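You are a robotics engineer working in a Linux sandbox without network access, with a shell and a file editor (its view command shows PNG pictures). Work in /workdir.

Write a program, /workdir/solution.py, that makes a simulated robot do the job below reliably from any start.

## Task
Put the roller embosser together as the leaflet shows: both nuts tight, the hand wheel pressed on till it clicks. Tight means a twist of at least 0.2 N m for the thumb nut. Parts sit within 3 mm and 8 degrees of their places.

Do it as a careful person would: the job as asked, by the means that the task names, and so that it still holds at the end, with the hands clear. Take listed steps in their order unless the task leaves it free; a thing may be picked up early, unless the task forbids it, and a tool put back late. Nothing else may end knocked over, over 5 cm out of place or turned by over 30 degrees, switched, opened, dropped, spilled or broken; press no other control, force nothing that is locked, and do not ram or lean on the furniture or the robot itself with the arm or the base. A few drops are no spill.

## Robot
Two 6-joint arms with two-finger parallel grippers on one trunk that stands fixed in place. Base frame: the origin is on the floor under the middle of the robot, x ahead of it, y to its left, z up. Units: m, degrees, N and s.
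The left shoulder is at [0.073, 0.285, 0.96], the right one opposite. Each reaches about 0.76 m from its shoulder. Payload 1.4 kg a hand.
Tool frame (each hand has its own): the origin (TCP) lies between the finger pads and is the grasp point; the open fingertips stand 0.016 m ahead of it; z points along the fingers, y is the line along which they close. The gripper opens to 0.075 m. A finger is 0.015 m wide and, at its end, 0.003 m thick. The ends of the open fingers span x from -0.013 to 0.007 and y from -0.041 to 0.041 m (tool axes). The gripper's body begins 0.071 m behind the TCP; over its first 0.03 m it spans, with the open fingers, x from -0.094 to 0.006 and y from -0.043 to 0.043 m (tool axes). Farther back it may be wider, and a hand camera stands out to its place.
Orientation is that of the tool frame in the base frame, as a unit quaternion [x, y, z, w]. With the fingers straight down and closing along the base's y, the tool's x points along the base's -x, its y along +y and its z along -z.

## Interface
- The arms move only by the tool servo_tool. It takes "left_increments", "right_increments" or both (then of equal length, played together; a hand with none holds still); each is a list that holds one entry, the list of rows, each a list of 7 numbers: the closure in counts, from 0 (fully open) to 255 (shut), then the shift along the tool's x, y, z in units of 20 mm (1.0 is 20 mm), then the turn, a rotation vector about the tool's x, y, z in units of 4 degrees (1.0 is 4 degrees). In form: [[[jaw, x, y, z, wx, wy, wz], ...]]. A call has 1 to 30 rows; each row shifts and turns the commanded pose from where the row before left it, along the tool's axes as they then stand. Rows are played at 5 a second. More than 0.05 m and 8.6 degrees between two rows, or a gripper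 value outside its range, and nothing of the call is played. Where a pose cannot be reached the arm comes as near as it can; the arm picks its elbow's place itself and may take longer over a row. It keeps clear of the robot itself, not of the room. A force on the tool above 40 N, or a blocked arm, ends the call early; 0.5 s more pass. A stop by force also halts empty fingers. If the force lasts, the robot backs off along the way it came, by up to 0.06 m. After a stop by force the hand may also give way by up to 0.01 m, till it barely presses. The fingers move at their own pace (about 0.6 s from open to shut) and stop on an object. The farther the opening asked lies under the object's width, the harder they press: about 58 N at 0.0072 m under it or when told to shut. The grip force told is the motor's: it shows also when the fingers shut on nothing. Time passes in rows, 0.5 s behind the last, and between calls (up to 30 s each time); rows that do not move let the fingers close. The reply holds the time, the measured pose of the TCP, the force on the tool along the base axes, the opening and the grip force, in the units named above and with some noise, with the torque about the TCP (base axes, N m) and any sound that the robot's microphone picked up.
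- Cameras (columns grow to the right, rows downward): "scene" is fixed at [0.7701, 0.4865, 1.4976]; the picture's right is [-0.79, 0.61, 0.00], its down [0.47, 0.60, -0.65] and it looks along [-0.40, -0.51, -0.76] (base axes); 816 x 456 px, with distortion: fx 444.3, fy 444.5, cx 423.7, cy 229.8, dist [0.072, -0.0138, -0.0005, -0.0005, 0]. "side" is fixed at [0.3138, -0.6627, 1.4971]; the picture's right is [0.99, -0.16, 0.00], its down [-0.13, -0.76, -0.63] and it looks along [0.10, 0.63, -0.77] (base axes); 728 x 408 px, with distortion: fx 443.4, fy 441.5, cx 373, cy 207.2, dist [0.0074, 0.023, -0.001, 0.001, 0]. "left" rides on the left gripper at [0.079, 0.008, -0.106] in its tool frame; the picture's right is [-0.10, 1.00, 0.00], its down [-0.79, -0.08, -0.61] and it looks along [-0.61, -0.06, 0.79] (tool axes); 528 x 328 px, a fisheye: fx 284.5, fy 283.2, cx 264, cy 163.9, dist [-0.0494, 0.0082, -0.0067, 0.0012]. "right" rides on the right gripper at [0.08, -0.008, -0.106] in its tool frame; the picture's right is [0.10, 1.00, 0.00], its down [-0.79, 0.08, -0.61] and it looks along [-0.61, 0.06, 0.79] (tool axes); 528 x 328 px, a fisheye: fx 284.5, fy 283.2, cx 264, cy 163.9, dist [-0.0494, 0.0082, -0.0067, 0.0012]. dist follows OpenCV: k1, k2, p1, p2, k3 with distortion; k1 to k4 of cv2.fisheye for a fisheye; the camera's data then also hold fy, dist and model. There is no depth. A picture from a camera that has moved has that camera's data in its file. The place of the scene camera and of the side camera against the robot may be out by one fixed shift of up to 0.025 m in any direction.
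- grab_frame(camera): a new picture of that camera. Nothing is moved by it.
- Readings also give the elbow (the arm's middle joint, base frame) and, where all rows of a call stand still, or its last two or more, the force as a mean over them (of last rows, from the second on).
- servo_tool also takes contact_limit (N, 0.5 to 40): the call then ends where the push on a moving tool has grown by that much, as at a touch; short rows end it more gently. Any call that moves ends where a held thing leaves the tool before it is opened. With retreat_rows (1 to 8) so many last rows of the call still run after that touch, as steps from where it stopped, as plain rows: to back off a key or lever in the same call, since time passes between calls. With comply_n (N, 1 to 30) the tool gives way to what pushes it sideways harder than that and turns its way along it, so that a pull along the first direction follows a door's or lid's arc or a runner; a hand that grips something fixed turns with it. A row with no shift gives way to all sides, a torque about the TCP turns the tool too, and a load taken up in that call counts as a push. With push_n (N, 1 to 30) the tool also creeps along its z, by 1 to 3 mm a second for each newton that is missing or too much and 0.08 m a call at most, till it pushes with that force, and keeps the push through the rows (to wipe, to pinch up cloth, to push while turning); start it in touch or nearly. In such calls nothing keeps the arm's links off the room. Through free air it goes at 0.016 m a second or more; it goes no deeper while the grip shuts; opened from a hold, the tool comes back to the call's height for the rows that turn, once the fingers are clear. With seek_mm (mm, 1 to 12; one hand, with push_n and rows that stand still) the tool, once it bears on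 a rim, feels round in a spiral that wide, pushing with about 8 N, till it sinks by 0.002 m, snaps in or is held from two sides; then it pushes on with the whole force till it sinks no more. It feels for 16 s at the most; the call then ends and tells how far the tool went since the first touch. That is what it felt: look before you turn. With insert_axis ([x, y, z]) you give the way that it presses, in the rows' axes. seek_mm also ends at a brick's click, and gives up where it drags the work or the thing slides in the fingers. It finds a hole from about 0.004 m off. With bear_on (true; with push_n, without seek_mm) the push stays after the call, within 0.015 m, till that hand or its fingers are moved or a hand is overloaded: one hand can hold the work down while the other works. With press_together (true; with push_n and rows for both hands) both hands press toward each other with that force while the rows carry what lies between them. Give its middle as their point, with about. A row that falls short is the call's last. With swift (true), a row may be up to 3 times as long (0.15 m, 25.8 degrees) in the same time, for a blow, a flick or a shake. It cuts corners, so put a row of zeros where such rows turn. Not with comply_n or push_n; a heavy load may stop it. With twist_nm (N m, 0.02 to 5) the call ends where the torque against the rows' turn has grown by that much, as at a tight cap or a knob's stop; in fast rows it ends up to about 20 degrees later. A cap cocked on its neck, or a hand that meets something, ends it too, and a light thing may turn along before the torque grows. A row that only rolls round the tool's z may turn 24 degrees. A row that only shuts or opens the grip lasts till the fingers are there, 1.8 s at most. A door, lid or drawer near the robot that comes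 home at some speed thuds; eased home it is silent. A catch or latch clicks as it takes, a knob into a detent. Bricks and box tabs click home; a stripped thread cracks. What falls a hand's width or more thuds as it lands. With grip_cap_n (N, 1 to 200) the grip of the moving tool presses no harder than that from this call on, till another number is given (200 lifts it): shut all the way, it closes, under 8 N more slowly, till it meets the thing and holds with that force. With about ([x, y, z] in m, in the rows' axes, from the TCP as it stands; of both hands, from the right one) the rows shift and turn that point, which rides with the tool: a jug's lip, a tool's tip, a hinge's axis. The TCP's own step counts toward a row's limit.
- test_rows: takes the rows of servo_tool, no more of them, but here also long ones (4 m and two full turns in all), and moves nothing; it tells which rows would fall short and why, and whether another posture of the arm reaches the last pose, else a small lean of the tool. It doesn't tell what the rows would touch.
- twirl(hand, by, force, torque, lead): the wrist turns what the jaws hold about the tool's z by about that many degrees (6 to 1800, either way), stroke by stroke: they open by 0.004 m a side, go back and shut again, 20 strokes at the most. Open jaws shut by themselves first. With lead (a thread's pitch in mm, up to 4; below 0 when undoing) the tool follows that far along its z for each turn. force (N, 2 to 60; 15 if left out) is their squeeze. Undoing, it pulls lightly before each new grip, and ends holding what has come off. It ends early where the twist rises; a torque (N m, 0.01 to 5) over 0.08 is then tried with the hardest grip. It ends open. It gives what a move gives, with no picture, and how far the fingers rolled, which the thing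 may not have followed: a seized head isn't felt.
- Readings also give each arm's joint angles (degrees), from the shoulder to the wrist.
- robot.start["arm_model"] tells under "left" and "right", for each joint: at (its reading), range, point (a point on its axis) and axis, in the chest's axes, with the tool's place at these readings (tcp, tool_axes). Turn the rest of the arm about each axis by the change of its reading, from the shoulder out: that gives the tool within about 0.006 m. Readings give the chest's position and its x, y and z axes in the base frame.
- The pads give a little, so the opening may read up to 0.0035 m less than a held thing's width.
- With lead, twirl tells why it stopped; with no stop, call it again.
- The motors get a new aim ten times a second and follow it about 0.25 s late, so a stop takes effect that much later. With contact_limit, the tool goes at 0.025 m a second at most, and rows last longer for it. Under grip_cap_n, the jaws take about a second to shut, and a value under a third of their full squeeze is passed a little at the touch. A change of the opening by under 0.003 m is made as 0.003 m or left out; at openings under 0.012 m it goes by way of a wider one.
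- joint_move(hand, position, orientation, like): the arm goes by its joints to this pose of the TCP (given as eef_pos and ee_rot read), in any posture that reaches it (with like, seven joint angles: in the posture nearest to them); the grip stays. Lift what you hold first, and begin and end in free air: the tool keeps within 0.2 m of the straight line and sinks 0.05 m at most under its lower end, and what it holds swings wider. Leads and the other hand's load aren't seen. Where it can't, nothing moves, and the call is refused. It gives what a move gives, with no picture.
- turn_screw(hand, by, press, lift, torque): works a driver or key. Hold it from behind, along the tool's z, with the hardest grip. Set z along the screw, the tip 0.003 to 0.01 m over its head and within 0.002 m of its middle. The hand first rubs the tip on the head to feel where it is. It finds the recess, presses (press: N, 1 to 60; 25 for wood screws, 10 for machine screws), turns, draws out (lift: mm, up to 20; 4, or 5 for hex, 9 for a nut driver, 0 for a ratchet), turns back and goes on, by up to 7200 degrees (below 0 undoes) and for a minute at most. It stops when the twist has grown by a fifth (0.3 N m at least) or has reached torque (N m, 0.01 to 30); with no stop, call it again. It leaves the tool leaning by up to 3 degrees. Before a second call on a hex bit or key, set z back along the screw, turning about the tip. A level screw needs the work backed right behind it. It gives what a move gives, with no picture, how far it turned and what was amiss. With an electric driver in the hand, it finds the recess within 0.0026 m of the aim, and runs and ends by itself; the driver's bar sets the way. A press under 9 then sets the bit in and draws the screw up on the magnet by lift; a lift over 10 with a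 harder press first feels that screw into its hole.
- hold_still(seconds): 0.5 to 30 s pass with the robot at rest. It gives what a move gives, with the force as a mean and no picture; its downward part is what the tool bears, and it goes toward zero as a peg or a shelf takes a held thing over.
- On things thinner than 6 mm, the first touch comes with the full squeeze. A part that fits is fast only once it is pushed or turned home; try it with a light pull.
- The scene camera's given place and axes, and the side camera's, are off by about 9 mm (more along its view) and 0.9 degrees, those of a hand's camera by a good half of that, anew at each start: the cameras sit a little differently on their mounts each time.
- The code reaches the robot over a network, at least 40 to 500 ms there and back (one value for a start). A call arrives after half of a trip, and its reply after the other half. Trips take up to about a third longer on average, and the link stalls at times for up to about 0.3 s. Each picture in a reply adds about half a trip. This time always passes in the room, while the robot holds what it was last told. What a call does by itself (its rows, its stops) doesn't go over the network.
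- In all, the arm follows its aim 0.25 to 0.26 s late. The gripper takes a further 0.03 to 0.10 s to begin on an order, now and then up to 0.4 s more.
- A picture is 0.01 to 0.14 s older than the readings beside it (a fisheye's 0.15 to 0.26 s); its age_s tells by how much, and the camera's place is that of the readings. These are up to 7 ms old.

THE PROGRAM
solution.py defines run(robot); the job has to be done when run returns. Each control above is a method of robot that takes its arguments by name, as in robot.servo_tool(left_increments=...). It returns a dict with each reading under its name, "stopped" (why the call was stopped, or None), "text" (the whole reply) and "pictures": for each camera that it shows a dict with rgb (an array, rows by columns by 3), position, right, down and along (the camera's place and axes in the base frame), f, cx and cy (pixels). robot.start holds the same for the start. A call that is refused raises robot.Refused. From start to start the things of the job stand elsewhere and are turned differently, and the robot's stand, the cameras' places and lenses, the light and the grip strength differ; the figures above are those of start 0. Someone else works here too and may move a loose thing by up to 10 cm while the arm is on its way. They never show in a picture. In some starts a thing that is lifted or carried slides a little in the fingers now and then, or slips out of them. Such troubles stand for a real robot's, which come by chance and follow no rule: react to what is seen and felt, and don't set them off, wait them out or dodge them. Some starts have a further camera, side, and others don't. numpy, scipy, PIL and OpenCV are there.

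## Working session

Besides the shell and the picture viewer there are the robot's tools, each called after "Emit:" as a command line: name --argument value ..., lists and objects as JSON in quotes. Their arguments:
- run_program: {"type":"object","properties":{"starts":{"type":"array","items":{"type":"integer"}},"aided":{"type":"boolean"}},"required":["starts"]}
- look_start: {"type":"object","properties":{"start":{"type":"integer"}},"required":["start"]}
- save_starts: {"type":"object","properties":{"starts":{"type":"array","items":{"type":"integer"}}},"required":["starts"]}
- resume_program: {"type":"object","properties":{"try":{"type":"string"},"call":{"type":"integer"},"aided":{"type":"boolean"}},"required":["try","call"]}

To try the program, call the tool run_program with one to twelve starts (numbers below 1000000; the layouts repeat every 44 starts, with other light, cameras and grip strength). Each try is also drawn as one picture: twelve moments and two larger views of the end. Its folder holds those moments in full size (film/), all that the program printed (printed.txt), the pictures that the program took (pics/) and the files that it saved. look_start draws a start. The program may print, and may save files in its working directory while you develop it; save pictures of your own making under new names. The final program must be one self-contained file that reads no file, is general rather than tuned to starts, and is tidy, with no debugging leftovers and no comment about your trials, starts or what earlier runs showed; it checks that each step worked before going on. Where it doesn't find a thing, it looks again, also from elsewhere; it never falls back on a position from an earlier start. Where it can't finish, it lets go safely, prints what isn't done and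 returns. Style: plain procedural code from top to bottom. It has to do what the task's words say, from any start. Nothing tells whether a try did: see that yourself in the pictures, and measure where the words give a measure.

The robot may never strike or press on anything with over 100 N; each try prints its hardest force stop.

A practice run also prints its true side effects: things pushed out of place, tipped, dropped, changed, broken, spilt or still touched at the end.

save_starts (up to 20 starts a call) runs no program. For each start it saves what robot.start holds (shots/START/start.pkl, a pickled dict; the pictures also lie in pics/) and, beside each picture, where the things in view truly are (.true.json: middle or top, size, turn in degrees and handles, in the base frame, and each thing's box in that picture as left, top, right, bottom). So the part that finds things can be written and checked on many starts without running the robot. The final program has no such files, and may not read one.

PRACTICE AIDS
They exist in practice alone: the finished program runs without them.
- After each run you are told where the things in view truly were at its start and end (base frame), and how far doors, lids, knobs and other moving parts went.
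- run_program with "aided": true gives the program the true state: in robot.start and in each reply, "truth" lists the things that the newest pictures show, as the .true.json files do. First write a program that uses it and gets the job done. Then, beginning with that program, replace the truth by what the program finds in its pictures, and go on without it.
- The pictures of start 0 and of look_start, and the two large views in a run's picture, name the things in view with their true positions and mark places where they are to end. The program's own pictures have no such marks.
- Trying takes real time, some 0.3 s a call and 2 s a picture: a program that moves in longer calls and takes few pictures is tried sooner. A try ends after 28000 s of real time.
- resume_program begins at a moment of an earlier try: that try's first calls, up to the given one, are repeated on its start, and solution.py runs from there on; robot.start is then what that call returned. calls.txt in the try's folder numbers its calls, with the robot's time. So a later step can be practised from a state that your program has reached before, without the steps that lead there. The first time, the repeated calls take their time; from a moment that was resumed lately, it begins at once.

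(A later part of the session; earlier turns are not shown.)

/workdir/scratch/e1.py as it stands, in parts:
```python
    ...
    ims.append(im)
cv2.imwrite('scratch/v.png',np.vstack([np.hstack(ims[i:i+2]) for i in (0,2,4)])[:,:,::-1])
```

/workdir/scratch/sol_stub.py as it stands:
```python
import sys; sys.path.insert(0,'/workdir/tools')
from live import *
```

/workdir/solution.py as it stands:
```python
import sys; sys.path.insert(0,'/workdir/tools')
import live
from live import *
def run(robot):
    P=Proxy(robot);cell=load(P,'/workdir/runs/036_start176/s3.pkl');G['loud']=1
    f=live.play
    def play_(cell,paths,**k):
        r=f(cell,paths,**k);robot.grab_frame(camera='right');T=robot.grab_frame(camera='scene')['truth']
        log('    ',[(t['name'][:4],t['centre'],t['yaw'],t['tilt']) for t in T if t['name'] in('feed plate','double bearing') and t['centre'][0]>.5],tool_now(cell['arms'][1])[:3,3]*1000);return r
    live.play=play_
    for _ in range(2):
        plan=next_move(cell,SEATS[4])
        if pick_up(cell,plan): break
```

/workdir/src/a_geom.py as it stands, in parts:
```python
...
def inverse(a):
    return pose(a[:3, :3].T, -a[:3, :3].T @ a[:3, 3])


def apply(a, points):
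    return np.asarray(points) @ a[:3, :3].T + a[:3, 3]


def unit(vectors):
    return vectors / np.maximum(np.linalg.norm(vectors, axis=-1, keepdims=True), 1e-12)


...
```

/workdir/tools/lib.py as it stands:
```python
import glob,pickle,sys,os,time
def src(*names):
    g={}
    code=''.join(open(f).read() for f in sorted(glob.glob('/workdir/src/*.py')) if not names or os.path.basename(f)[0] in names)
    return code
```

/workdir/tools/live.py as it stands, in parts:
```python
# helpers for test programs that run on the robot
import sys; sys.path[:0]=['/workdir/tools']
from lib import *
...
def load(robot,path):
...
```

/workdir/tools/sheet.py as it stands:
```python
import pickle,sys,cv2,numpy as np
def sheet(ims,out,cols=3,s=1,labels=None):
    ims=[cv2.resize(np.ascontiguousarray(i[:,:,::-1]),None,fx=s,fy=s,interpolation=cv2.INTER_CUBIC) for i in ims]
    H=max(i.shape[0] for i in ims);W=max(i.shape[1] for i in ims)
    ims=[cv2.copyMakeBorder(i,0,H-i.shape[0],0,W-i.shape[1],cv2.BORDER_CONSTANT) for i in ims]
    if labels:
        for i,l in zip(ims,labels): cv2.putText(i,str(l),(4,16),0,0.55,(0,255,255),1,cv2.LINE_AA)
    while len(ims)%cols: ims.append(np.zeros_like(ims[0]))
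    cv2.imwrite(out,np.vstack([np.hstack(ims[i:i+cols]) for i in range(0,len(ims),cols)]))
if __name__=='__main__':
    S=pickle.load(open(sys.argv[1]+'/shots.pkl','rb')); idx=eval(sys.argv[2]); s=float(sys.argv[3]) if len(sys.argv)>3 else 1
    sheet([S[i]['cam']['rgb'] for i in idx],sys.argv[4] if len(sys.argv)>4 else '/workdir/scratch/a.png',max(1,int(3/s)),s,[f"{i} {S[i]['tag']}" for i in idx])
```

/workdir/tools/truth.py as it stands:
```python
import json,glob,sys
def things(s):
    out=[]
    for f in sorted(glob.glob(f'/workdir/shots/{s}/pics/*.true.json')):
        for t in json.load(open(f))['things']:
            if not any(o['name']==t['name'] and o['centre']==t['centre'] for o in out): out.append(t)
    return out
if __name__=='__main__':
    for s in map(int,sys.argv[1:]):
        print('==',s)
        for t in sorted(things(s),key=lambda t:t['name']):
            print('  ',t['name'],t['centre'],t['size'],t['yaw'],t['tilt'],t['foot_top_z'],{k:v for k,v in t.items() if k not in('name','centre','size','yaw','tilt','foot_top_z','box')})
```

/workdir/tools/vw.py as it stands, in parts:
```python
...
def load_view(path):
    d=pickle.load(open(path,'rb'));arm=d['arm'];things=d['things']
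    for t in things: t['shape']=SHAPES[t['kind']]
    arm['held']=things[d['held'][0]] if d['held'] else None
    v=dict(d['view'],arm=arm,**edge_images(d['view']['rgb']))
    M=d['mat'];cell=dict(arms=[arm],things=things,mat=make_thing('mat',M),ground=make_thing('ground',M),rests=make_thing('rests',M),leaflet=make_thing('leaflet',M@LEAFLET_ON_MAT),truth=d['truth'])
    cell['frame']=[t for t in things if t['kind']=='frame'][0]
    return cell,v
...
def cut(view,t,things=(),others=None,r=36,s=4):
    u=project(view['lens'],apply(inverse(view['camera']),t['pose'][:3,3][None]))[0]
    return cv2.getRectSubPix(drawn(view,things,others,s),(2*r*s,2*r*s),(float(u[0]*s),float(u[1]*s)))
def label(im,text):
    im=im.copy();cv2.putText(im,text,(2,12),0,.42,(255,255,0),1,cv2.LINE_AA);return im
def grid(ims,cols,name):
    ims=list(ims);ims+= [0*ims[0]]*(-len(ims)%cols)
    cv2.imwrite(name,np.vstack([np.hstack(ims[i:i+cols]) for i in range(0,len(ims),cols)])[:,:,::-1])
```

```bash
cd /workdir && cp scratch/sol_stub.py solution.py; sed -n '/SEAT 4/,/SEARCH /p' runs/036_start248/log.txt | cut -c1-200; echo; sed -n '/SEAT 4/,/SEARCH /p' runs/036_start469/log.txt | cut -c1-200
```

```text
[148] ==== SEAT 4 double bearing t=210
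[148] PLAN double t=210 cpu 0.5 right cost 50 moves 1 rise 0.0 open 45 w 19 skew 27
[150] hover True 0.49 [-3.2   0.5  -1.16  0.    0.    1.89] match 0.56 beyond [ 0.13  0.52  0.85  0.18 -0.2  -0.1 ]
[156] take True w 18.5 [-1.73  0.   -2.41  0.    0.19  0.  ]
[158] look F0.58 [ 0.38 -0.04 -0.1 ] P0.52/437 slip [0. 0. 0. 0. 0. 0.] at [ 0.12  1.04 76.08 18.44  1.2   0.85] true [(array([ 0.6, -1.8, 73. ]), 2)]
[161] look F0.57 [ 0.3   0.95 -0.03] P0.61/414 slip [-0.7   0.43  1.35 -0.97  0.28  0.51] at [-0.68  1.13 63.28  1.05 -0.87  0.26] true [(array([-1.1, -0.7, 61. ]), 16)]
[163]    r1  -3.5 [ 0.51 -1.92 64.37 -0.8  -0.45  0.24] [-0.2, 0.2, 1.7]
[164]    r1  -3.5 [ 0.72 -0.59 59.85 -0.66 -0.34  0.3 ] [1.2, 0.9, -0.7]
[165]    r1  -3.5 [-0.42 -0.1  57.11 -0.77 -0.36  0.19] [1.2, -0.2, -0.4]
[166]    r1  -3.5 [ 0.49 -0.56 56.24 -0.95 -0.41  0.25] [0.3, -0.3, 1.4]
[167]    r1  -3.5 [-0.26 -0.99 55.74 -1.3  -0.35  0.15] [-2.4, -1.5, 4.5]
[168]    r8   0.0 [-0.46 -1.85 55.76 -1.48 -0.03  0.16] [-2.2, -0.8, 4.1]
[169]    r8   0.0 [-0.43 -2.04 55.81 -1.4   0.07 -0.16] [-1.0, -0.5, 4.3]
[169]   enter 57.0 -> 55.8
[171] look F0.56 [ 0.39 -0.43 -0.07] P0.60/410 slip [-0.72  0.43  1.33 -1.18  0.29  0.5 ] at [ 0.26  2.26 62.03  0.65 -0.08  0.56] true [(array([-0.1,  1. , 60. ]), 16)]
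[174]    r1  -3.5 [ 0.59 -1.81 64.36 -0.09 -0.25 -0.04] [-1.6, -1.8, 0.4]
[175]    r1  -3.5 [-0.52  0.21 61.11 -0.1  -0.25 -0.04] [0.0, 1.7, 0.3]
[176]    r1  -3.5 [-0.65  0.8  57.33 -0.1  -0.25 -0.04] [-1.0, 0.7, 0.1]
[177]    r1  -3.5 [-0.31 -0.02 56.79 -0.37 -0.27  0.01] [-1.3, -0.7, 2.7]
[178]    r1  -3.5 [-0.64 -0.43 56.7  -0.79 -0.25  0.08] [-3.1, -1.1, 4.6]
[179]    r8   0.0 [-0.4  -1.9  56.68 -0.86  0.04  0.11] [-2.3, 0.8, 4.3]
[180]    r8   0.0 [-0.32 -1.96 56.71 -0.96  0.07  0.1 ] [-2.5, -0.5, 4.1]
[180]   enter 57.0 -> 56.7
[182]    r1  -3.5 [-0.42  1.1  58.73  0.91  0.08 -0.08] [-2.8, -3.9, 0.7]
[183]    r1  -3.5 [-0.18 -0.25 56.97  0.74  0.03 -0.01] [-3.2, -1.1, 0.8]
[184]    r1  -3.5 [ 0.03 -1.   56.78  0.63  0.01 -0.12] [-4.1, -2.4, 3.0]
[185]    r8   0.0 [ 0.52 -2.33 57.25  0.64  0.06 -0.02] [-2.0, -2.3, 1.0]
[186]    r8   0.0 [ 0.59 -2.39 56.95  0.58  0.24  0.02] [-3.2, -1.6, 4.8]
[186]   enter 57.0 -> 57.0
[188]    r1  -3.5 [ 0.13  0.19 62.39  0.2   0.03 -0.06] [0.5, 0.7, 0.4]
[189]    r1  -3.5 [ 1.    0.22 60.43  0.05 -0.13  0.03] [0.3, 0.0, 0.8]
[190]    r1  -3.5 [ 0.89  1.61 56.26  0.04 -0.13  0.03] [0.3, 0.4, 1.5]
[191]    r1  -3.5 [ 1.03  1.41 55.91 -0.13 -0.19  0.09] [-2.9, -2.0, 4.3]
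[192]    r1  -3.5 [ 1.43  0.96 55.7  -0.59 -0.09 -0.03] [-3.7, -4.4, 5.5]
[193]    r8   0.0 [ 0.41 -1.69 56.88 -1.01  0.11 -0.44] [0.6, 0.9, 1.6]
[194]    r8   0.0 [ 0.64 -2.22 56.37 -1.07  0.24 -0.5 ] [-2.1, -0.6, 4.5]
[194]   enter 57.0 -> 56.4
[196] look F0.55 [0.89 0.3  0.04] P0.59/414 slip [-0.85  0.48  1.48 -1.52  0.3   0.23] at [ 0.12  5.05 56.44  1.6   0.12  0.82] true [(array([-0.2,  4.6, 55. ]), 15)]
[199]    r1  -3.5 [-1.18 -1.   64.44 -0.49 -0.26  0.01] [0.6, 0.9, 0.8]
[200]    r1  -3.5 [-1.37 -1.3  62.42 -0.77 -0.33 -0.03] [-0.5, -0.6, 0.9]
[201]    r1  -3.5 [-2.71 -0.56 59.35 -0.75 -0.23 -0.08] [0.4, 0.4, 0.6]
[202]    r1  -3.5 [-2.67 -0.66 55.55 -0.75 -0.23 -0.08] [-0.1, 0.0, 0.4]
[203]    r1  -3.5 [-2.4  -1.06 55.34 -1.05 -0.35  0.02] [-2.0, -1.0, 3.7]
[204]    r1  -3.5 [-2.09 -1.64 55.05 -1.16 -0.37 -0.09] [-2.2, -2.3, 4.6]
[205]    r8   0.0 [-2.34 -1.88 55.03 -1.51 -0.1  -0.02] [-2.3, -1.7, 5.1]
[206]    r8   0.0 [-2.08 -1.96 54.99 -1.45  0.1  -0.11] [-3.4, -0.9, 4.8]
[206]   enter 57.0 -> 55.0
[207]    r1 -18.0 [-0.88 -2.02 53.56 -3.01  0.45 -0.41] [-11.0, -8.1, 17.1]
[208]    r8  -3.4 [-0.6  -2.56 53.2  -3.33  0.99 -0.61] [-13.9, -9.8, 17.8]
[209]    r8  -0.4 [  2.35 -10.64  53.24  -4.86  -0.08  -0.26] [-8.7, -5.4, 11.5]
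[210]    r8   0.0 [  2.73 -10.91  53.1   -4.8    0.12  -0.36] [-8.6, -5.9, 11.9]
[210]   slide_down 0.0 -> 53.1
[211]    r5   0.0 [  2.63 -11.12  53.39  -4.51  -0.9   -0.06] [-9.0, -6.8, 11.5]
[212]    r5   0.0 [  2.42 -11.33  53.23  -4.62  -0.92   0.08] [-9.6, -6.4, 11.9]
[213]    r5   0.0 [  2.54 -11.47  53.17  -4.85  -0.79  -0.06] [-8.7, -6.6, 12.4]
[213]   slip_past_collar 0.0 -> 53.2
[213]   home True [  2.54 -11.47  53.17]
[215] put_in True
[217] look F0.28 [ 1.36  1.03 -0.44]
[217] CHECK true [(array([-2.6,  0.2, 49. ]), 47)]
[217]   fit False 0.07 c0.10 [ 0.34 -0.36  1.34 -0.09 -0.04  0.06]
[217]   fit False 0.12 c0.11 [ 0.32 -0.17 14.46  0.07 -0.03  0.03]
[219] look F0.41 [ 2.46  1.49 -2.08]
[219] CHECK true [(array([-2.6,  0.2, 49. ]), 47)]
[219]   fit False 0.09 c0.17 [ 0.3   0.07 -0.17 -0.07 -0.1  -0.05]
[219]   fit False 0.09 c0.82 [-0.17  0.05 47.32 -0.07 -0.03 -0.03]
[221] look F0.52 [-1.5   2.83 -0.54]
[221] CHECK true [(array([-2.6,  0.2, 49. ]), 47)]
[221]   fit False 0.06 c0.18 [-0.37  0.07 -0.09  0.06 -0.06  0.21]
[221]   fit False 0.09 c0.19 [-0.18 -0.38  3.88 -0.18 -0.11  0.14]
[221] SEARCH double [0.4  0.   0.75] t=302

[159] ==== SEAT 4 double bearing t=243
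[159] PLAN double t=243 cpu 0.1 right cost 38 moves 1 rise 0.0 open 33 w 19 skew 0
[161] hover True 0.46 [-0.79 -0.43 -0.05 -0.01  0.01  0.76] match 0.49 beyond [ 0.07 -0.76 -0.03 -0.04 -0.32 -0.17]
[168] take True w 18.4 [-2.01  0.   -0.05  0.   -0.1   0.  ]
[170] look F0.56 [ 1.36  0.22 -0.36] P0.52/438 slip [-0.86 -0.14  2.35 -0.41  1.11  0.24] at [ 1.08  0.19 72.62  1.2  -0.47  0.88] true [(array([ 1.1, -1. , 72. ]), 0)]
[173]    r1  -3.5 [-0.19 -0.07 60.15  0.15  0.   -0.12] [-0.1, 0.8, -0.1]
[174]    r1  -3.5 [ 0.11  0.2  57.46  0.12 -0.09 -0.07] [0.0, 0.3, 1.6]
[175]    r1  -3.5 [ 0.6   0.28 56.78 -0.23 -0.04 -0.17] [-1.0, 0.5, 3.7]
[176]    r1  -3.5 [-0.34 -0.24 56.83 -0.35 -0.06 -0.29] [-1.4, -2.6, 3.9]
[177]    r8   0.0 [-0.72 -0.61 56.9  -0.41  0.49 -0.55] [-0.6, -1.2, 3.5]
[178]    r8   0.0 [-0.55 -0.15 56.25 -0.55  0.53 -0.54] [-1.1, -0.1, 3.0]
[178]   enter 57.0 -> 56.3
[180] look F0.53 [0.39 0.47 0.02] P0.41/416 slip [-0.24 -0.14  1.67 -0.37  0.91  0.15] at [-0.53  2.57 55.75  0.76 -0.13  0.37] true [(array([-0.6,  0.1, 55. ]), 0)]
[182]    r1  -3.5 [ 0.04  0.19 64.1   0.05 -0.39  0.21] [1.1, 1.2, -0.6]
[183]    r1  -3.5 [ 0.18  0.7  62.69 -0.15 -0.55  0.33] [-0.3, -1.0, 0.1]
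[184]    r1  -3.5 [-0.29  0.22 60.73 -0.27 -0.56  0.22] [0.4, 3.0, 1.0]
[185]    r1  -3.5 [ 0.72 -0.07 57.23 -0.29 -0.66  0.27] [-1.1, -0.3, 0.6]
[186]    r1  -3.5 [ 0.77 -1.73 57.19 -1.   -0.88  0.21] [0.2, 1.0, 1.1]
[187]    r1  -3.5 [ 1.02 -2.82 57.15 -1.64 -1.27  0.37] [1.1, 1.8, 1.6]
[188]    r8   0.0 [ 1.29 -3.64 57.17 -1.77 -1.17  0.24] [-0.2, 0.6, 1.7]
[189]    r8   0.0 [-0.14 -3.9  57.3  -1.83 -0.99  0.03] [0.5, 2.4, 1.0]
[189]   enter 57.0 -> 57.3
[191]    r1  -3.5 [-0.58  1.61 60.35  1.12  0.56  0.11] [-2.4, -5.3, 1.0]
[192]    r1  -3.5 [-1.34  1.   57.21  1.26  0.68  0.17] [-1.3, -2.0, 1.0]
[193]    r8   0.0 [-1.41  0.66 57.48  1.53  1.07  0.06] [-1.4, -0.1, 3.8]
[194]    r8   0.0 [-1.25  0.91 57.07  1.53  1.07  0.06] [-1.5, 0.8, 2.4]
[194]   enter 57.3 -> 57.1
[196]    r1  -3.5 [ 0.64  0.16 61.41  0.5  -0.31  0.09] [0.4, 1.0, 0.4]
[197]    r1  -3.5 [ 2.16  0.17 60.84  0.12 -0.52  0.27] [1.2, 2.1, 1.3]
[198]    r8   0.0 [ 1.79 -0.58 58.28 -0.04 -0.36 -0.05] [1.1, 2.1, -0.6]
[199]    r8   0.0 [ 3.09 -1.08 57.76 -0.11 -0.23 -0.11] [0.5, 0.9, -0.2]
[199]   enter 57.1 -> 57.8
[201] look F0.55 [-0.06 -0.4   0.13] P0.47/427 slip [-0.73 -0.06  2.25 -0.17  1.09 -0.01] at [-0.01  0.92 67.14  0.53  0.18 -0.16] true [(array([ 0.2, -0.4, 67. ]), 1)]
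[204]    r1  -3.5 [-1.43 -0.75 63.77 -0.16 -0.15  0.38] [0.3, 0.8, 0.0]
[205]    r1  -3.5 [-1.86 -1.01 62.76 -0.36 -0.3   0.24] [0.0, -0.1, 0.2]
[206]    r1  -3.5 [-1.74 -0.99 59.96 -0.36 -0.3   0.24] [-1.1, 0.4, 1.0]
[207]    r1  -3.5 [-1.45 -0.51 56.05 -0.36 -0.3   0.24] [1.3, 0.3, 0.7]
[208]    r1  -3.5 [-1.63 -1.01 55.64 -0.59 -0.34  0.27] [-0.3, 0.6, 3.2]
[208]   enter 57.8 -> 55.6
[209]    r1 -18.0 [-0.69 -1.04 54.5  -1.68 -0.07 -0.07] [-5.7, -5.5, 9.5]
[210]    r8  -3.1 [ 0.19 -1.12 54.37 -2.37  0.67 -0.32] [-5.8, -4.3, 9.3]
[211]    r8  -0.1 [ 0.8  -1.4  53.94 -2.11  1.02 -0.28] [-7.5, -6.6, 11.3]
[212]    r8  -0.4 [ 1.37 -1.31 53.91 -2.57  0.89 -0.26] [-6.7, -4.6, 8.6]
[212]   slide_down 0.0 -> 53.9
[213]    r5   0.0 [ 2.57 -6.15 53.94 -3.   -0.41  0.06] [-6.9, -6.6, 8.8]
[214]    r5   0.0 [ 2.21 -6.28 54.17 -2.69 -0.82  0.18] [-3.3, -4.1, 7.5]
[215]    r5   0.0 [ 2.18 -6.44 54.21 -2.82 -0.73  0.05] [-4.4, -4.9, 8.9]
[215]   slip_past_collar 0.0 -> 54.2
[215]   home True [ 2.18 -6.44 54.21]
[217] put_in True
[219] look F0.51 [-0.91  0.76 -0.08]
[219] CHECK true [(array([ 1.6, -0.1, 49. ]), 44)]
[219]   fit False 0.06 c0.36 [-0.25 -0.02 -0.12 -0.03 -0.02  0.07]
[219]   fit False 0.05 c0.80 [-0.1   0.02 41.92 -0.04  0.05  0.09]
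[221] look F0.51 [-0.13  0.64  0.37]
[221] CHECK true [(array([ 1.6, -0.1, 49. ]), 44)]
[221]   fit False 0.10 c0.49 [ 0.55  0.25  1.66 -0.01 -0.08 -0.04]
[221]   fit False 0.10 c0.61 [ 0.31  0.37 17.2   0.12 -0.04 -0.06]
[223] look F0.48 [-0.19 -0.13 -0.19]
[223] CHECK true [(array([ 1.6, -0.1, 49. ]), 44)]
[223]   fit False 0.10 c0.37 [ 0.37  0.35  1.73  0.01 -0.22  0.31]
[223]   fit False 0.10 c0.49 [ 0.18  0.41 17.25  0.16  0.02  0.16]
[223] SEARCH double [0.37 0.16 0.75] t=327
```

```bash
cd /workdir && export OMP_NUM_THREADS=1 OPENBLAS_NUM_THREADS=1 && cat > scratch/a4.py <<'E'
import sys,glob; sys.path[:0]=['/workdir/tools']
from vw import *
ims=[];ims2=[]
for f in sys.argv[2:]:
    f=glob.glob('runs/'+f+'*.view')[0];cell,v=load_view(f);a=v['arm']
    t=a['held'] or min((t for t in cell['things'] if t['kind'] in f),key=lambda t:np.linalg.norm(t['pose'][:3,3]-apply(v['camera'],(0,0,.12))))
    r=int(sys.argv[1]);s=max(round(150/r),1)
    ims.append(label(cut(v,t,[],r=r,s=s),f[5:]));ims2.append(cut(v,t,cell['things'],r=r,s=s))
grid(ims+ims2,len(ims),'scratch/v.png')
E
python3 scratch/a4.py 50 036_start248/150 036_start248/158 036_start248/161 036_start248/196 036_start248/219; cp scratch/v.png scratch/v2.png;  python3 scratch/a4.py 50 036_start469/161 036_start469/170 036_start469/180 036_start469/201 036_start469/219
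```

```text
(no output)
```

View /workdir/scratch/v2.png

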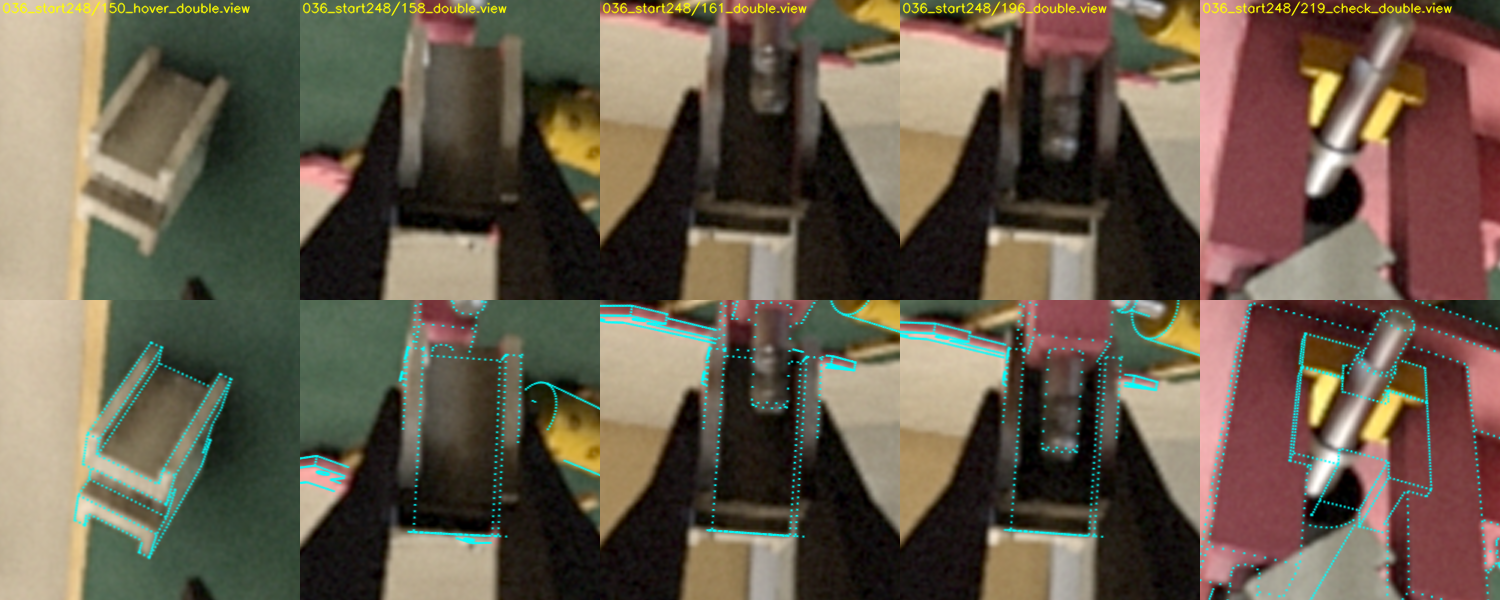

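View /workdir/scratch/v.png

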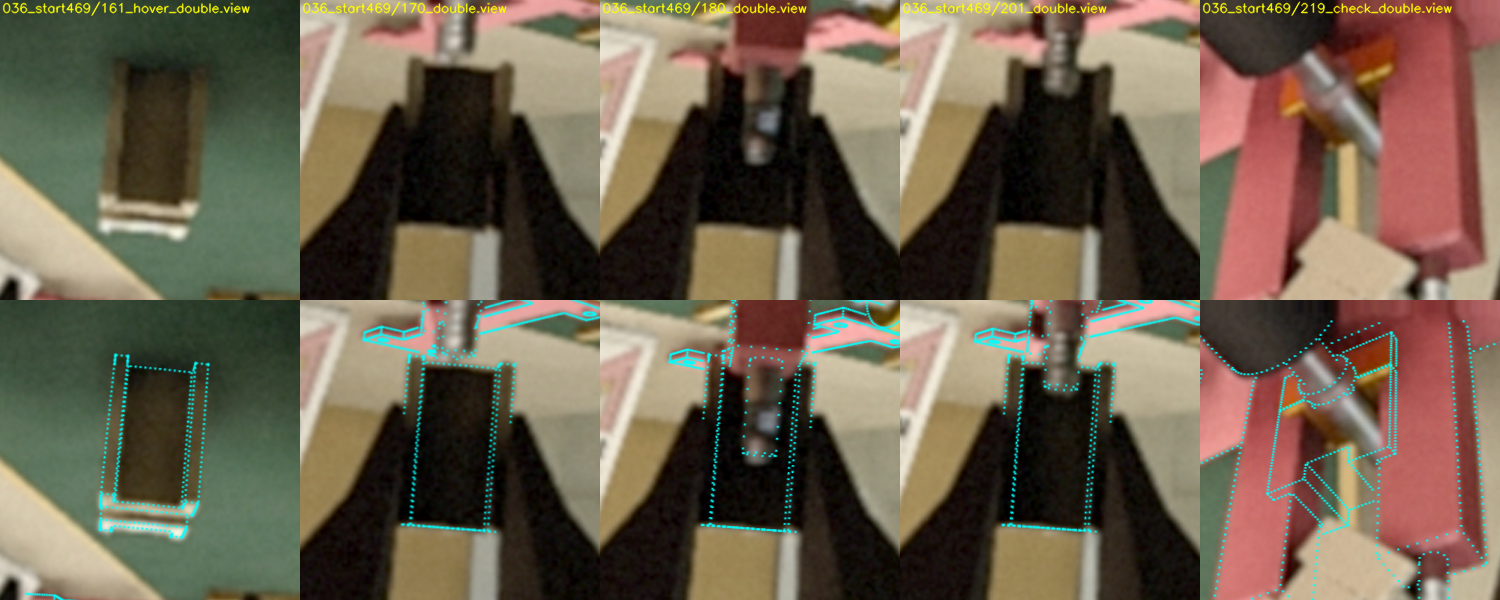

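```bash
cd /workdir && export OMP_NUM_THREADS=1 OPENBLAS_NUM_THREADS=1 && cat > scratch/a5.py <<'E'
import sys,glob,re,pickle; sys.path[:0]=['/workdir/tools']
from off import *
R=[]
for f in sorted(sum([glob.glob(g+'/log.txt') for g in sys.argv[1:]],[])):
    cur=None
    for l in open(f):
        if 'take True' in l: cur=dict(n=0,err=[],f=f[5:-8],slid=0)
        if not cur: continue
        m=re.match(r'\[(\d+)\] look F.* slip \[(.*?)\] at \[(.*?)\] true \[\(array\(\[(.*?)\]\), (\d+)',l)
        if m:
            v=glob.glob(f[:-7]+'%03d_*.view'%int(m.group(1)))[0];cur['kind']=v.split('_')[-1][:-5];cur['call']=m.group(1)
            if 'tilt' not in cur:
                d=pickle.load(open(v,'rb'));T=d['view']['camera']@inverse(d['view']['mount']);cur['tilt']=np.degrees(np.arcsin(T[2,0]))
                F=[t for t in d['things'] if t['kind']=='frame'][0]['pose'];cur['ray']=unit(d['things'][d['held'][0]]['pose'][:3,3]-d['view']['camera'][:3,3])@F[:3,:3]
            at=np.array(m.group(3).split(),float);tr=np.array(m.group(4).split(','),float);cur['err'].append(tr-at[:3])
            cur['slid']+=np.abs(np.array(m.group(2).split(),float)).max()==0
        if '  enter' in l: cur['n']+=1
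        if 'put_in' in l:
            if cur['err']: R.append(cur)
            cur=None
for k in ('half','double','pad','nut'):
    for lo,hi in ((-60,-35),(-35,-25),(-25,-15),(-15,-5),(-5,5),(5,15),(15,60)):
        S=[r for r in R if r['kind']==k and lo<=r['tilt']<hi]
        if S:
            e=np.array([np.mean(r['err'],0)*(1,np.sign(r['ray'][1]),1) for r in S])
            print(k,lo,hi,len(S),'tries',''.join(str(min(r['n'],9)) for r in S),'err',e.mean(0).round(1),e.std(0).round(1))
print([(r['f'],r['call'],r['kind']) for r in R if r['slid']])
E
python3 scratch/a5.py 'runs/03[4-6]_*'
```

```text
half -60 -35 1 tries 4 err [-0.4  3.1  0.3] [0. 0. 0.]
half -35 -25 1 tries 1 err [ 0.7 -0.1 -0.2] [0. 0. 0.]
half -25 -15 2 tries 11 err [ 0.4 -0.8 -0.4] [0.1 0.3 0.4]
half -15 -5 11 tries 11111111111 err [-0.2  0.1 -0.5] [0.4 0.6 0.5]
half -5 5 23 tries 11111111111111211111111 err [ 0.1 -0.4 -0.2] [0.5 0.9 0.9]
half 5 15 2 tries 11 err [-0.2 -1.   1.8] [0.6 0.1 0.5]
double -60 -35 4 tries 1125 err [-0.3  0.7 -1.1] [0.2 0.8 0.5]
double -35 -25 2 tries 15 err [-0.4 -0.2 -0.9] [0.2 1.8 1.3]
double -25 -15 8 tries 11111111 err [-0.3  0.2 -1. ] [0.4 0.5 0.5]
double -15 -5 5 tries 11111 err [ 0.2 -0.5 -0.4] [0.4 0.7 0.9]
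double -5 5 18 tries 111111111111111111 err [ 0.  -0.3 -0.5] [0.4 0.7 0.6]
double 5 15 1 tries 1 err [-0.3 -0.6 -0.4] [0. 0. 0.]
double 15 60 1 tries 1 err [-0.2  1.1  0.2] [0. 0. 0.]
pad -35 -25 2 tries 22 err [ 0.7  2.7 -1.3] [0.5 0.  0.6]
pad -25 -15 3 tries 111 err [-0.4 -0.3 -0. ] [1.1 1.1 0.6]
pad -15 -5 13 tries 1111111111111 err [-0.  -0.  -0.9] [0.4 0.8 0.8]
pad -5 5 14 tries 11111111111111 err [ 0.  -0.2 -0.3] [0.5 0.8 0.3]
nut -15 -5 5 tries 27211 err [ 0.5  0.4 -1.5] [0.6 1.  1. ]
nut -5 5 17 tries 11111111111111111 err [ 0.   0.1 -1.1] [0.6 0.7 0.8]
nut 5 15 4 tries 1111 err [ 0.   0.  -1.4] [0.1 0.7 0.3]
nut 15 60 5 tries 14151 err [-0.2 -0.5 -1.4] [0.6 0.6 1.1]
[('035_start1', '598', 'feed'), ('036_start248', '196', 'double')]
```

```bash
cd /workdir && export OMP_NUM_THREADS=1 OPENBLAS_NUM_THREADS=1 && cat > scratch/a6.py <<'E'
import sys,glob,re
import numpy as np
for f in sorted(sum([glob.glob(g+'/log.txt') for g in sys.argv[1:]],[])):
    for l in open(f):
        if '==== SEAT' in l: seat=l.split('SEAT')[1].split('t=')[0].strip()
        m=re.match(r'\[(\d+)\] look F.* (P\S+) slip \[(.*?)\] at \[(.*?)\] true \[\(array\(\[(.*?)\]\), (\d+)',l)
        if m:
            at=np.array(m.group(4).split(),float);tr=np.array(m.group(5).split(','),float);tt=int(m.group(6));tt=min(tt,180-tt)
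            if 'roller' in seat or 'wheel' in seat: continue
            d=abs(np.linalg.norm(at[3:5])-tt);e=tr-at[:3]
            if d>3.5 or np.abs(e[:2]).max()>3: print(f[5:-8],m.group(1),seat,m.group(2),'slip',np.array(m.group(3).split(),float).round(1),'rot',at[3:5].round(1),'true tilt',tt,'err',e.round(1))
E
python3 scratch/a6.py 'runs/03[4-6]_*' | cut -c1-190
```

```text
034_start23 163 4 double bearing P0.59/579 slip [-1.8  0.1 -0.3  0.   7.1 -0.1] rot [0.1 0.6] true tilt 7 err [-0.8 -0.6 -1.9]
034_start23 215 6 upper half bearing P0.32/325 slip [-1.4  0.1  0.7 -0.   3.8  0.2] rot [ 3.9 -0.2] true tilt 0 err [-0.   0.1  0. ]
034_start23 401 12 thumb nut P0.65/210 slip [-0.2 -0.   1.4  0.2  0.8  0.1] rot [ 0.3 -0.5] true tilt 5 err [ 0.4  0.4 -1.2]
035_start39 104 1 lower half bearing P0.47/325 slip [ 1.1 -0.   1.9  0.2  5.7 -0. ] rot [-0.1  0.5] true tilt 3 err [-0.1 -3.2  0.2]
035_start39 114 1 lower half bearing P0.46/283 slip [ 0.9 -0.   1.9 -0.1  5.8  0.3] rot [1.6 0.3] true tilt 2 err [-0.6 -3.   0.3]
035_start39 410 11 thumb nut P0.88/189 slip [ 0.8  0.   0.5 -0.  -6.2 -0. ] rot [ 3.1 -5.8] true tilt 2 err [-0.5 -1.1 -1.5]
035_start39 506 12 thumb nut P0.85/198 slip [-0.8  0.1  1.1 -0.  -6.8 -0. ] rot [ 5.5 -4.9] true tilt 0 err [-1.1  0.  -1.4]
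035_start39 509 12 thumb nut P0.75/195 slip [-1.2  0.1  1.6 -0.  -7.  -0. ] rot [ 0.6 -0.3] true tilt 7 err [-0.9 -0.7 -0.1]
036_start248 158 4 double bearing P0.52/437 slip [0. 0. 0. 0. 0. 0.] rot [18.4  1.2] true tilt 2 err [ 0.5 -2.8 -3.1]
036_start248 161 4 double bearing P0.61/414 slip [-0.7  0.4  1.4 -1.   0.3  0.5] rot [ 1.  -0.9] true tilt 16 err [-0.4 -1.8 -2.3]
036_start248 171 4 double bearing P0.60/410 slip [-0.7  0.4  1.3 -1.2  0.3  0.5] rot [ 0.6 -0.1] true tilt 16 err [-0.4 -1.3 -2. ]
036_start248 196 4 double bearing P0.59/414 slip [-0.8  0.5  1.5 -1.5  0.3  0.2] rot [1.6 0.1] true tilt 15 err [-0.3 -0.5 -1.4]
036_start322 283 8 spring pad P0.50/276 slip [-1.  -0.1  0.6  0.   3.4  0.1] rot [3.6 0. ] true tilt 0 err [ 1.   0.9 -1.3]
036_start322 317 9 spring pad P0.36/249 slip [-1.1 -0.1  1.2  0.2  2.3 -0.2] rot [1.2 0.8] true tilt 2 err [ 1.7 -3.4 -0.3]
036_start374 431 12 thumb nut P0.84/191 slip [-2.4  0.2  0.1 -0.2 -7.5 -0.1] rot [-0.6  7.5] true tilt 1 err [ 0.7 -0.2 -0.1]
036_start374 434 12 thumb nut P0.79/191 slip [-2.4  0.2  0.  -0.2 -7.  -0.1] rot [-0.   0.2] true tilt 7 err [ 0.4  0.3 -0. ]
036_start569 279 8 spring pad P0.29/302 slip [ 0.4 -0.   1.9  0.   3.2 -0.3] rot [-0.4  0.2] true tilt 4 err [-0.3 -0.5 -3. ]
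```

```bash
cd /workdir && F="grep -v ^.[0-9]*.....r[0-9]"; p(){ awk -v a=$2 -v b=$3 '{n=substr($1,2)+0} n>=a&&n<=b' runs/036_start$1/log.txt | grep -v '   r[0-9]' | cut -c1-${4:-175}; echo; }; p 152 262 300; p 152 352 432
```

```text
[263] hover True 0.48 [ 1.88  4.31 -0.28  0.   -0.   -1.43] match 0.51 beyond [-0.09  0.21  0.17  0.03 -0.01  0.04]
[270] take True w 18.5 [-0.23  0.   -0.03  0.    0.04  0.  ]
[272] look F0.55 [1.15 0.18 0.1 ] P0.47/315 slip [-0.63  0.22  1.36  0.16 -2.45 -0.06] at [-1.97  2.58 43.29 -2.5   0.16 -0.09] true [(array([-3. ,  1.8, 43. ]), 177)]
[277]   enter 27.0 -> 24.8
[279]   slide_down 3.0 -> 4.0
[280]   slip_past_collar 3.0 -> 4.0
[280]   home True [ 0.57 -0.07  4.  ]
[282] put_in True
[284] look F0.57 [-1.07 -1.32 -0.15]
[284] CHECK true [(array([-0.7, -1. ,  4. ]), 175)]
[284]   fit True 0.26 c0.80 [-0.03 -0.1   0.03  0.19 -0.07  0.17]
[284]   fit True 0.29 c0.86 [ 0.12 -0.12  4.52  0.18  0.19  0.07]
[286] look F0.57 [0.04 0.88 0.04]
[286] CHECK true [(array([-0.7, -1. ,  4. ]), 175)]
[286]   fit True 0.22 c0.82 [ 0.27  0.14  1.1   0.12 -0.07  0.1 ]
[286]   fit True 0.31 c0.93 [0.01 0.04 4.59 0.08 0.48 0.09]
[288] look F0.55 [-0.11 -0.53 -0.03]
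[288] CHECK true [(array([-0.7, -1. ,  4. ]), 175)]
[288]   fit True 0.24 c0.82 [ 0.03  0.02  0.07  0.04 -0.16  0.12]
[288]   fit True 0.33 c0.94 [-0.    0.08  4.37  0.16  0.55  0.28]
[288] DOES NOT SIT
[288] PLAN half t=441 cpu 0.2 left cost 13 moves 1 rise 3.0 open 33 w 19 skew 0
[290] look F0.54 [1.25 0.89 0.19]
[296] take True w 18.2 [0.46 0.   0.06 0.   0.11 0.  ]
[298] look F0.58 [-0.72 -0.77 -0.19] P0.45/331 slip [ 0.3   0.27  0.52 -0.5   0.48 -0.32] at [-0.92 -0.55 44.34  0.73 -0.64  0.68] true [(array([-0.4,  0. , 44. ]), 178)]

[354] take True w 18.5 [-0.65  0.    0.07  0.   -0.07  0.  ]
[356] look F0.55 [0.92 0.17 0.21] P0.53/305 slip [-1.46 -0.21  0.99 -0.1  -1.58  0.36] at [-2.72  1.43 30.59 -1.66  0.03 -0.75] true [(array([-2. ,  1.5, 30. ]), 0)]
[360]   enter 13.0 -> 10.9
[361]   slide_down 0.0 -> 0.0
[361]   home True [-1.02  0.04  0.04]
[363] put_in True
[365] look F0.59 [-1.12 -0.84 -0.16]
[365] CHECK true [(array([ 0.5, -0.3,  0. ]), 0)]
[365]   fit True 0.44 c0.94 [-0.08 -0.11  0.16  0.17 -0.2   0.11]
[365]   fit False 0.26 c0.37 [-0.01 -0.4  11.98  0.1   0.07  0.02]
[365] SAVED s9
[365] ==== SEAT 10 top bridge t=550
[365] PLAN bridge t=550 cpu 0.1 left cost 6 moves 1 rise 0.0 open 38 w 24 skew 0
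[367] hover True 0.91 [ 1.27  1.07  0.28  0.13  1.76 -0.1 ] match 0.84 beyond [-0.62 -0.21 -0.62  0.07  0.07 -0.12]
[373] take True w 24.2 [ 0.52  0.    0.39  0.   -0.02  0.  ]
[374] STOPPED servo_tool stopped in row 1 (left hand): the held thing left the tool; the commanded pose is now the measured one
[374] SLIP lag [ 0. -0. -0.  0.  0.  0.] F [-2.1, 0.5, -0.7] T [-0.01, -0.05, 0.02] w 0.0 stopped in row 1 (left hand): the held thing left the tool; the commanded pose is now
[376] SEARCH bridge [0.43 0.29 0.75] t=564
[380] SEARCHED bridge 0 t=569
[380] PLAN bridge t=569 cpu 0.1 left cost 6 moves 1 rise 0.0 open 38 w 24 skew 0
[382] hover True 0.90 [ 1.41  1.48  1.16  0.54  2.73 -0.09] match 0.86 beyond [-0.62 -0.19 -0.64  0.07  0.08 -0.11]
[389] take True w 23.4 [ 0.45  0.   -0.57  0.    0.34  0.  ]
[391] look F0.70 [ 0.11  0.22 -0.03] P0.58/429 slip [-0.87 -0.08  1.84  0.03 -0.15  0.29] at [-1.22 -0.69 30.43  0.14  0.33 -0.05] true [(array([-0.1, -0.7, 30. ]), 1)]
[396]   enter 16.4 -> 10.9
[397]   slide_down 0.0 -> 0.5
[397]   home True [-0.2  -0.17  0.46]
[399] put_in True
[401] look F0.54 [ 1.3   0.93 -0.02]
[401] CHECK true [(array([1.4, 0.9, 0. ]), 0)]
[401]   fit True 0.68 c0.89 [ 0.25  0.71  0.85 -0.57 -0.11  0.06]
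[401]   fit True 0.29 c0.91 [-0.07  0.16  3.25  0.05 -2.38 -0.27]
[401] SAVED s10
[401] ==== SEAT 11 thumb nut t=597
[401] PLAN nut t=597 cpu 0.3 right cost 11 moves 1 rise 0.0 open 40 w 26 skew 0
[404] hover True 0.71 [ 0.32  0.5   0.58  0.    0.   -0.15] match 0.74 beyond [-0.42 -0.1  -0.03  0.05  0.1  -0.01]
[408] take True w 24.2 [-0.13  0.    0.08  0.    0.04  0.  ]
[409] STOPPED servo_tool stopped in row 5 (right hand): the held thing left the tool; the commanded pose is now the measured one
[409] SLIP lag [-0.  0.  0.  0.  0.  0.] F [-1.1, -0.2, -0.9] T [0.02, -0.01, -0.01] w 0.0 stopped in row 5 (right hand): the held thing left the tool; the commanded pose is n
[411] SEARCH nut [ 0.46 -0.29  0.75] t=613
[415] SEARCHED nut 0 t=616
[415] PLAN nut t=616 cpu 0.4 right cost 11 moves 1 rise 0.0 open 40 w 26 skew 0
[417] hover True 0.79 [ 0.5   0.25  0.44 -0.    0.   -0.53] match 0.68 beyond [ 1.   -0.61  0.24  0.02  0.05 -0.32]
[423] take True w 23.4 [-1.12  0.   -1.42  0.    0.04  0.  ]
[424] STOPPED servo_tool stopped in row 5 (right hand): the held thing left the tool; the commanded pose is now the measured one
[424] SLIP lag [-0. -0.  0.  0.  0.  0.] F [1.4, 0.0, 0.3] T [0.03, -0.02, 0.0] w 0.0 stopped in row 5 (right hand): the held thing left the tool; the commanded pose is now th
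[428] look F0.46 [-1.38  0.31  0.3 ]
[428] CHECK true []
[428]   fit False 0.09 c0.64 [-0.13 -0.21  7.46  0.01 -0.02  0.  ]
[428]   fit False 0.03 c0.78 [-0.03  0.05 10.46 -0.04 -0.02  0.  ]
[430] look F0.45 [ 0.36 -0.75  0.15]
[430] CHECK true []
[430]   fit False 0.13 c0.54 [-0.14 -0.17  7.45  0.1  -0.08  0.  ]
[430]   fit False 0.06 c0.69 [ 0.22  0.02 10.44  0.01  0.03 -0.  ]
[432] look F0.53 [ 0.82 -0.72 -0.39]
[432] CHECK true []
[432]   fit False 0.12 c0.57 [-0.   -0.08  7.37  0.12 -0.04  0.  ]
[432]   fit False 0.07 c0.68 [ 0.19 -0.08 10.52 -0.06  0.1  -0.  ]
[432] SEARCH nut [ 0.43 -0.08  0.75] t=638
```

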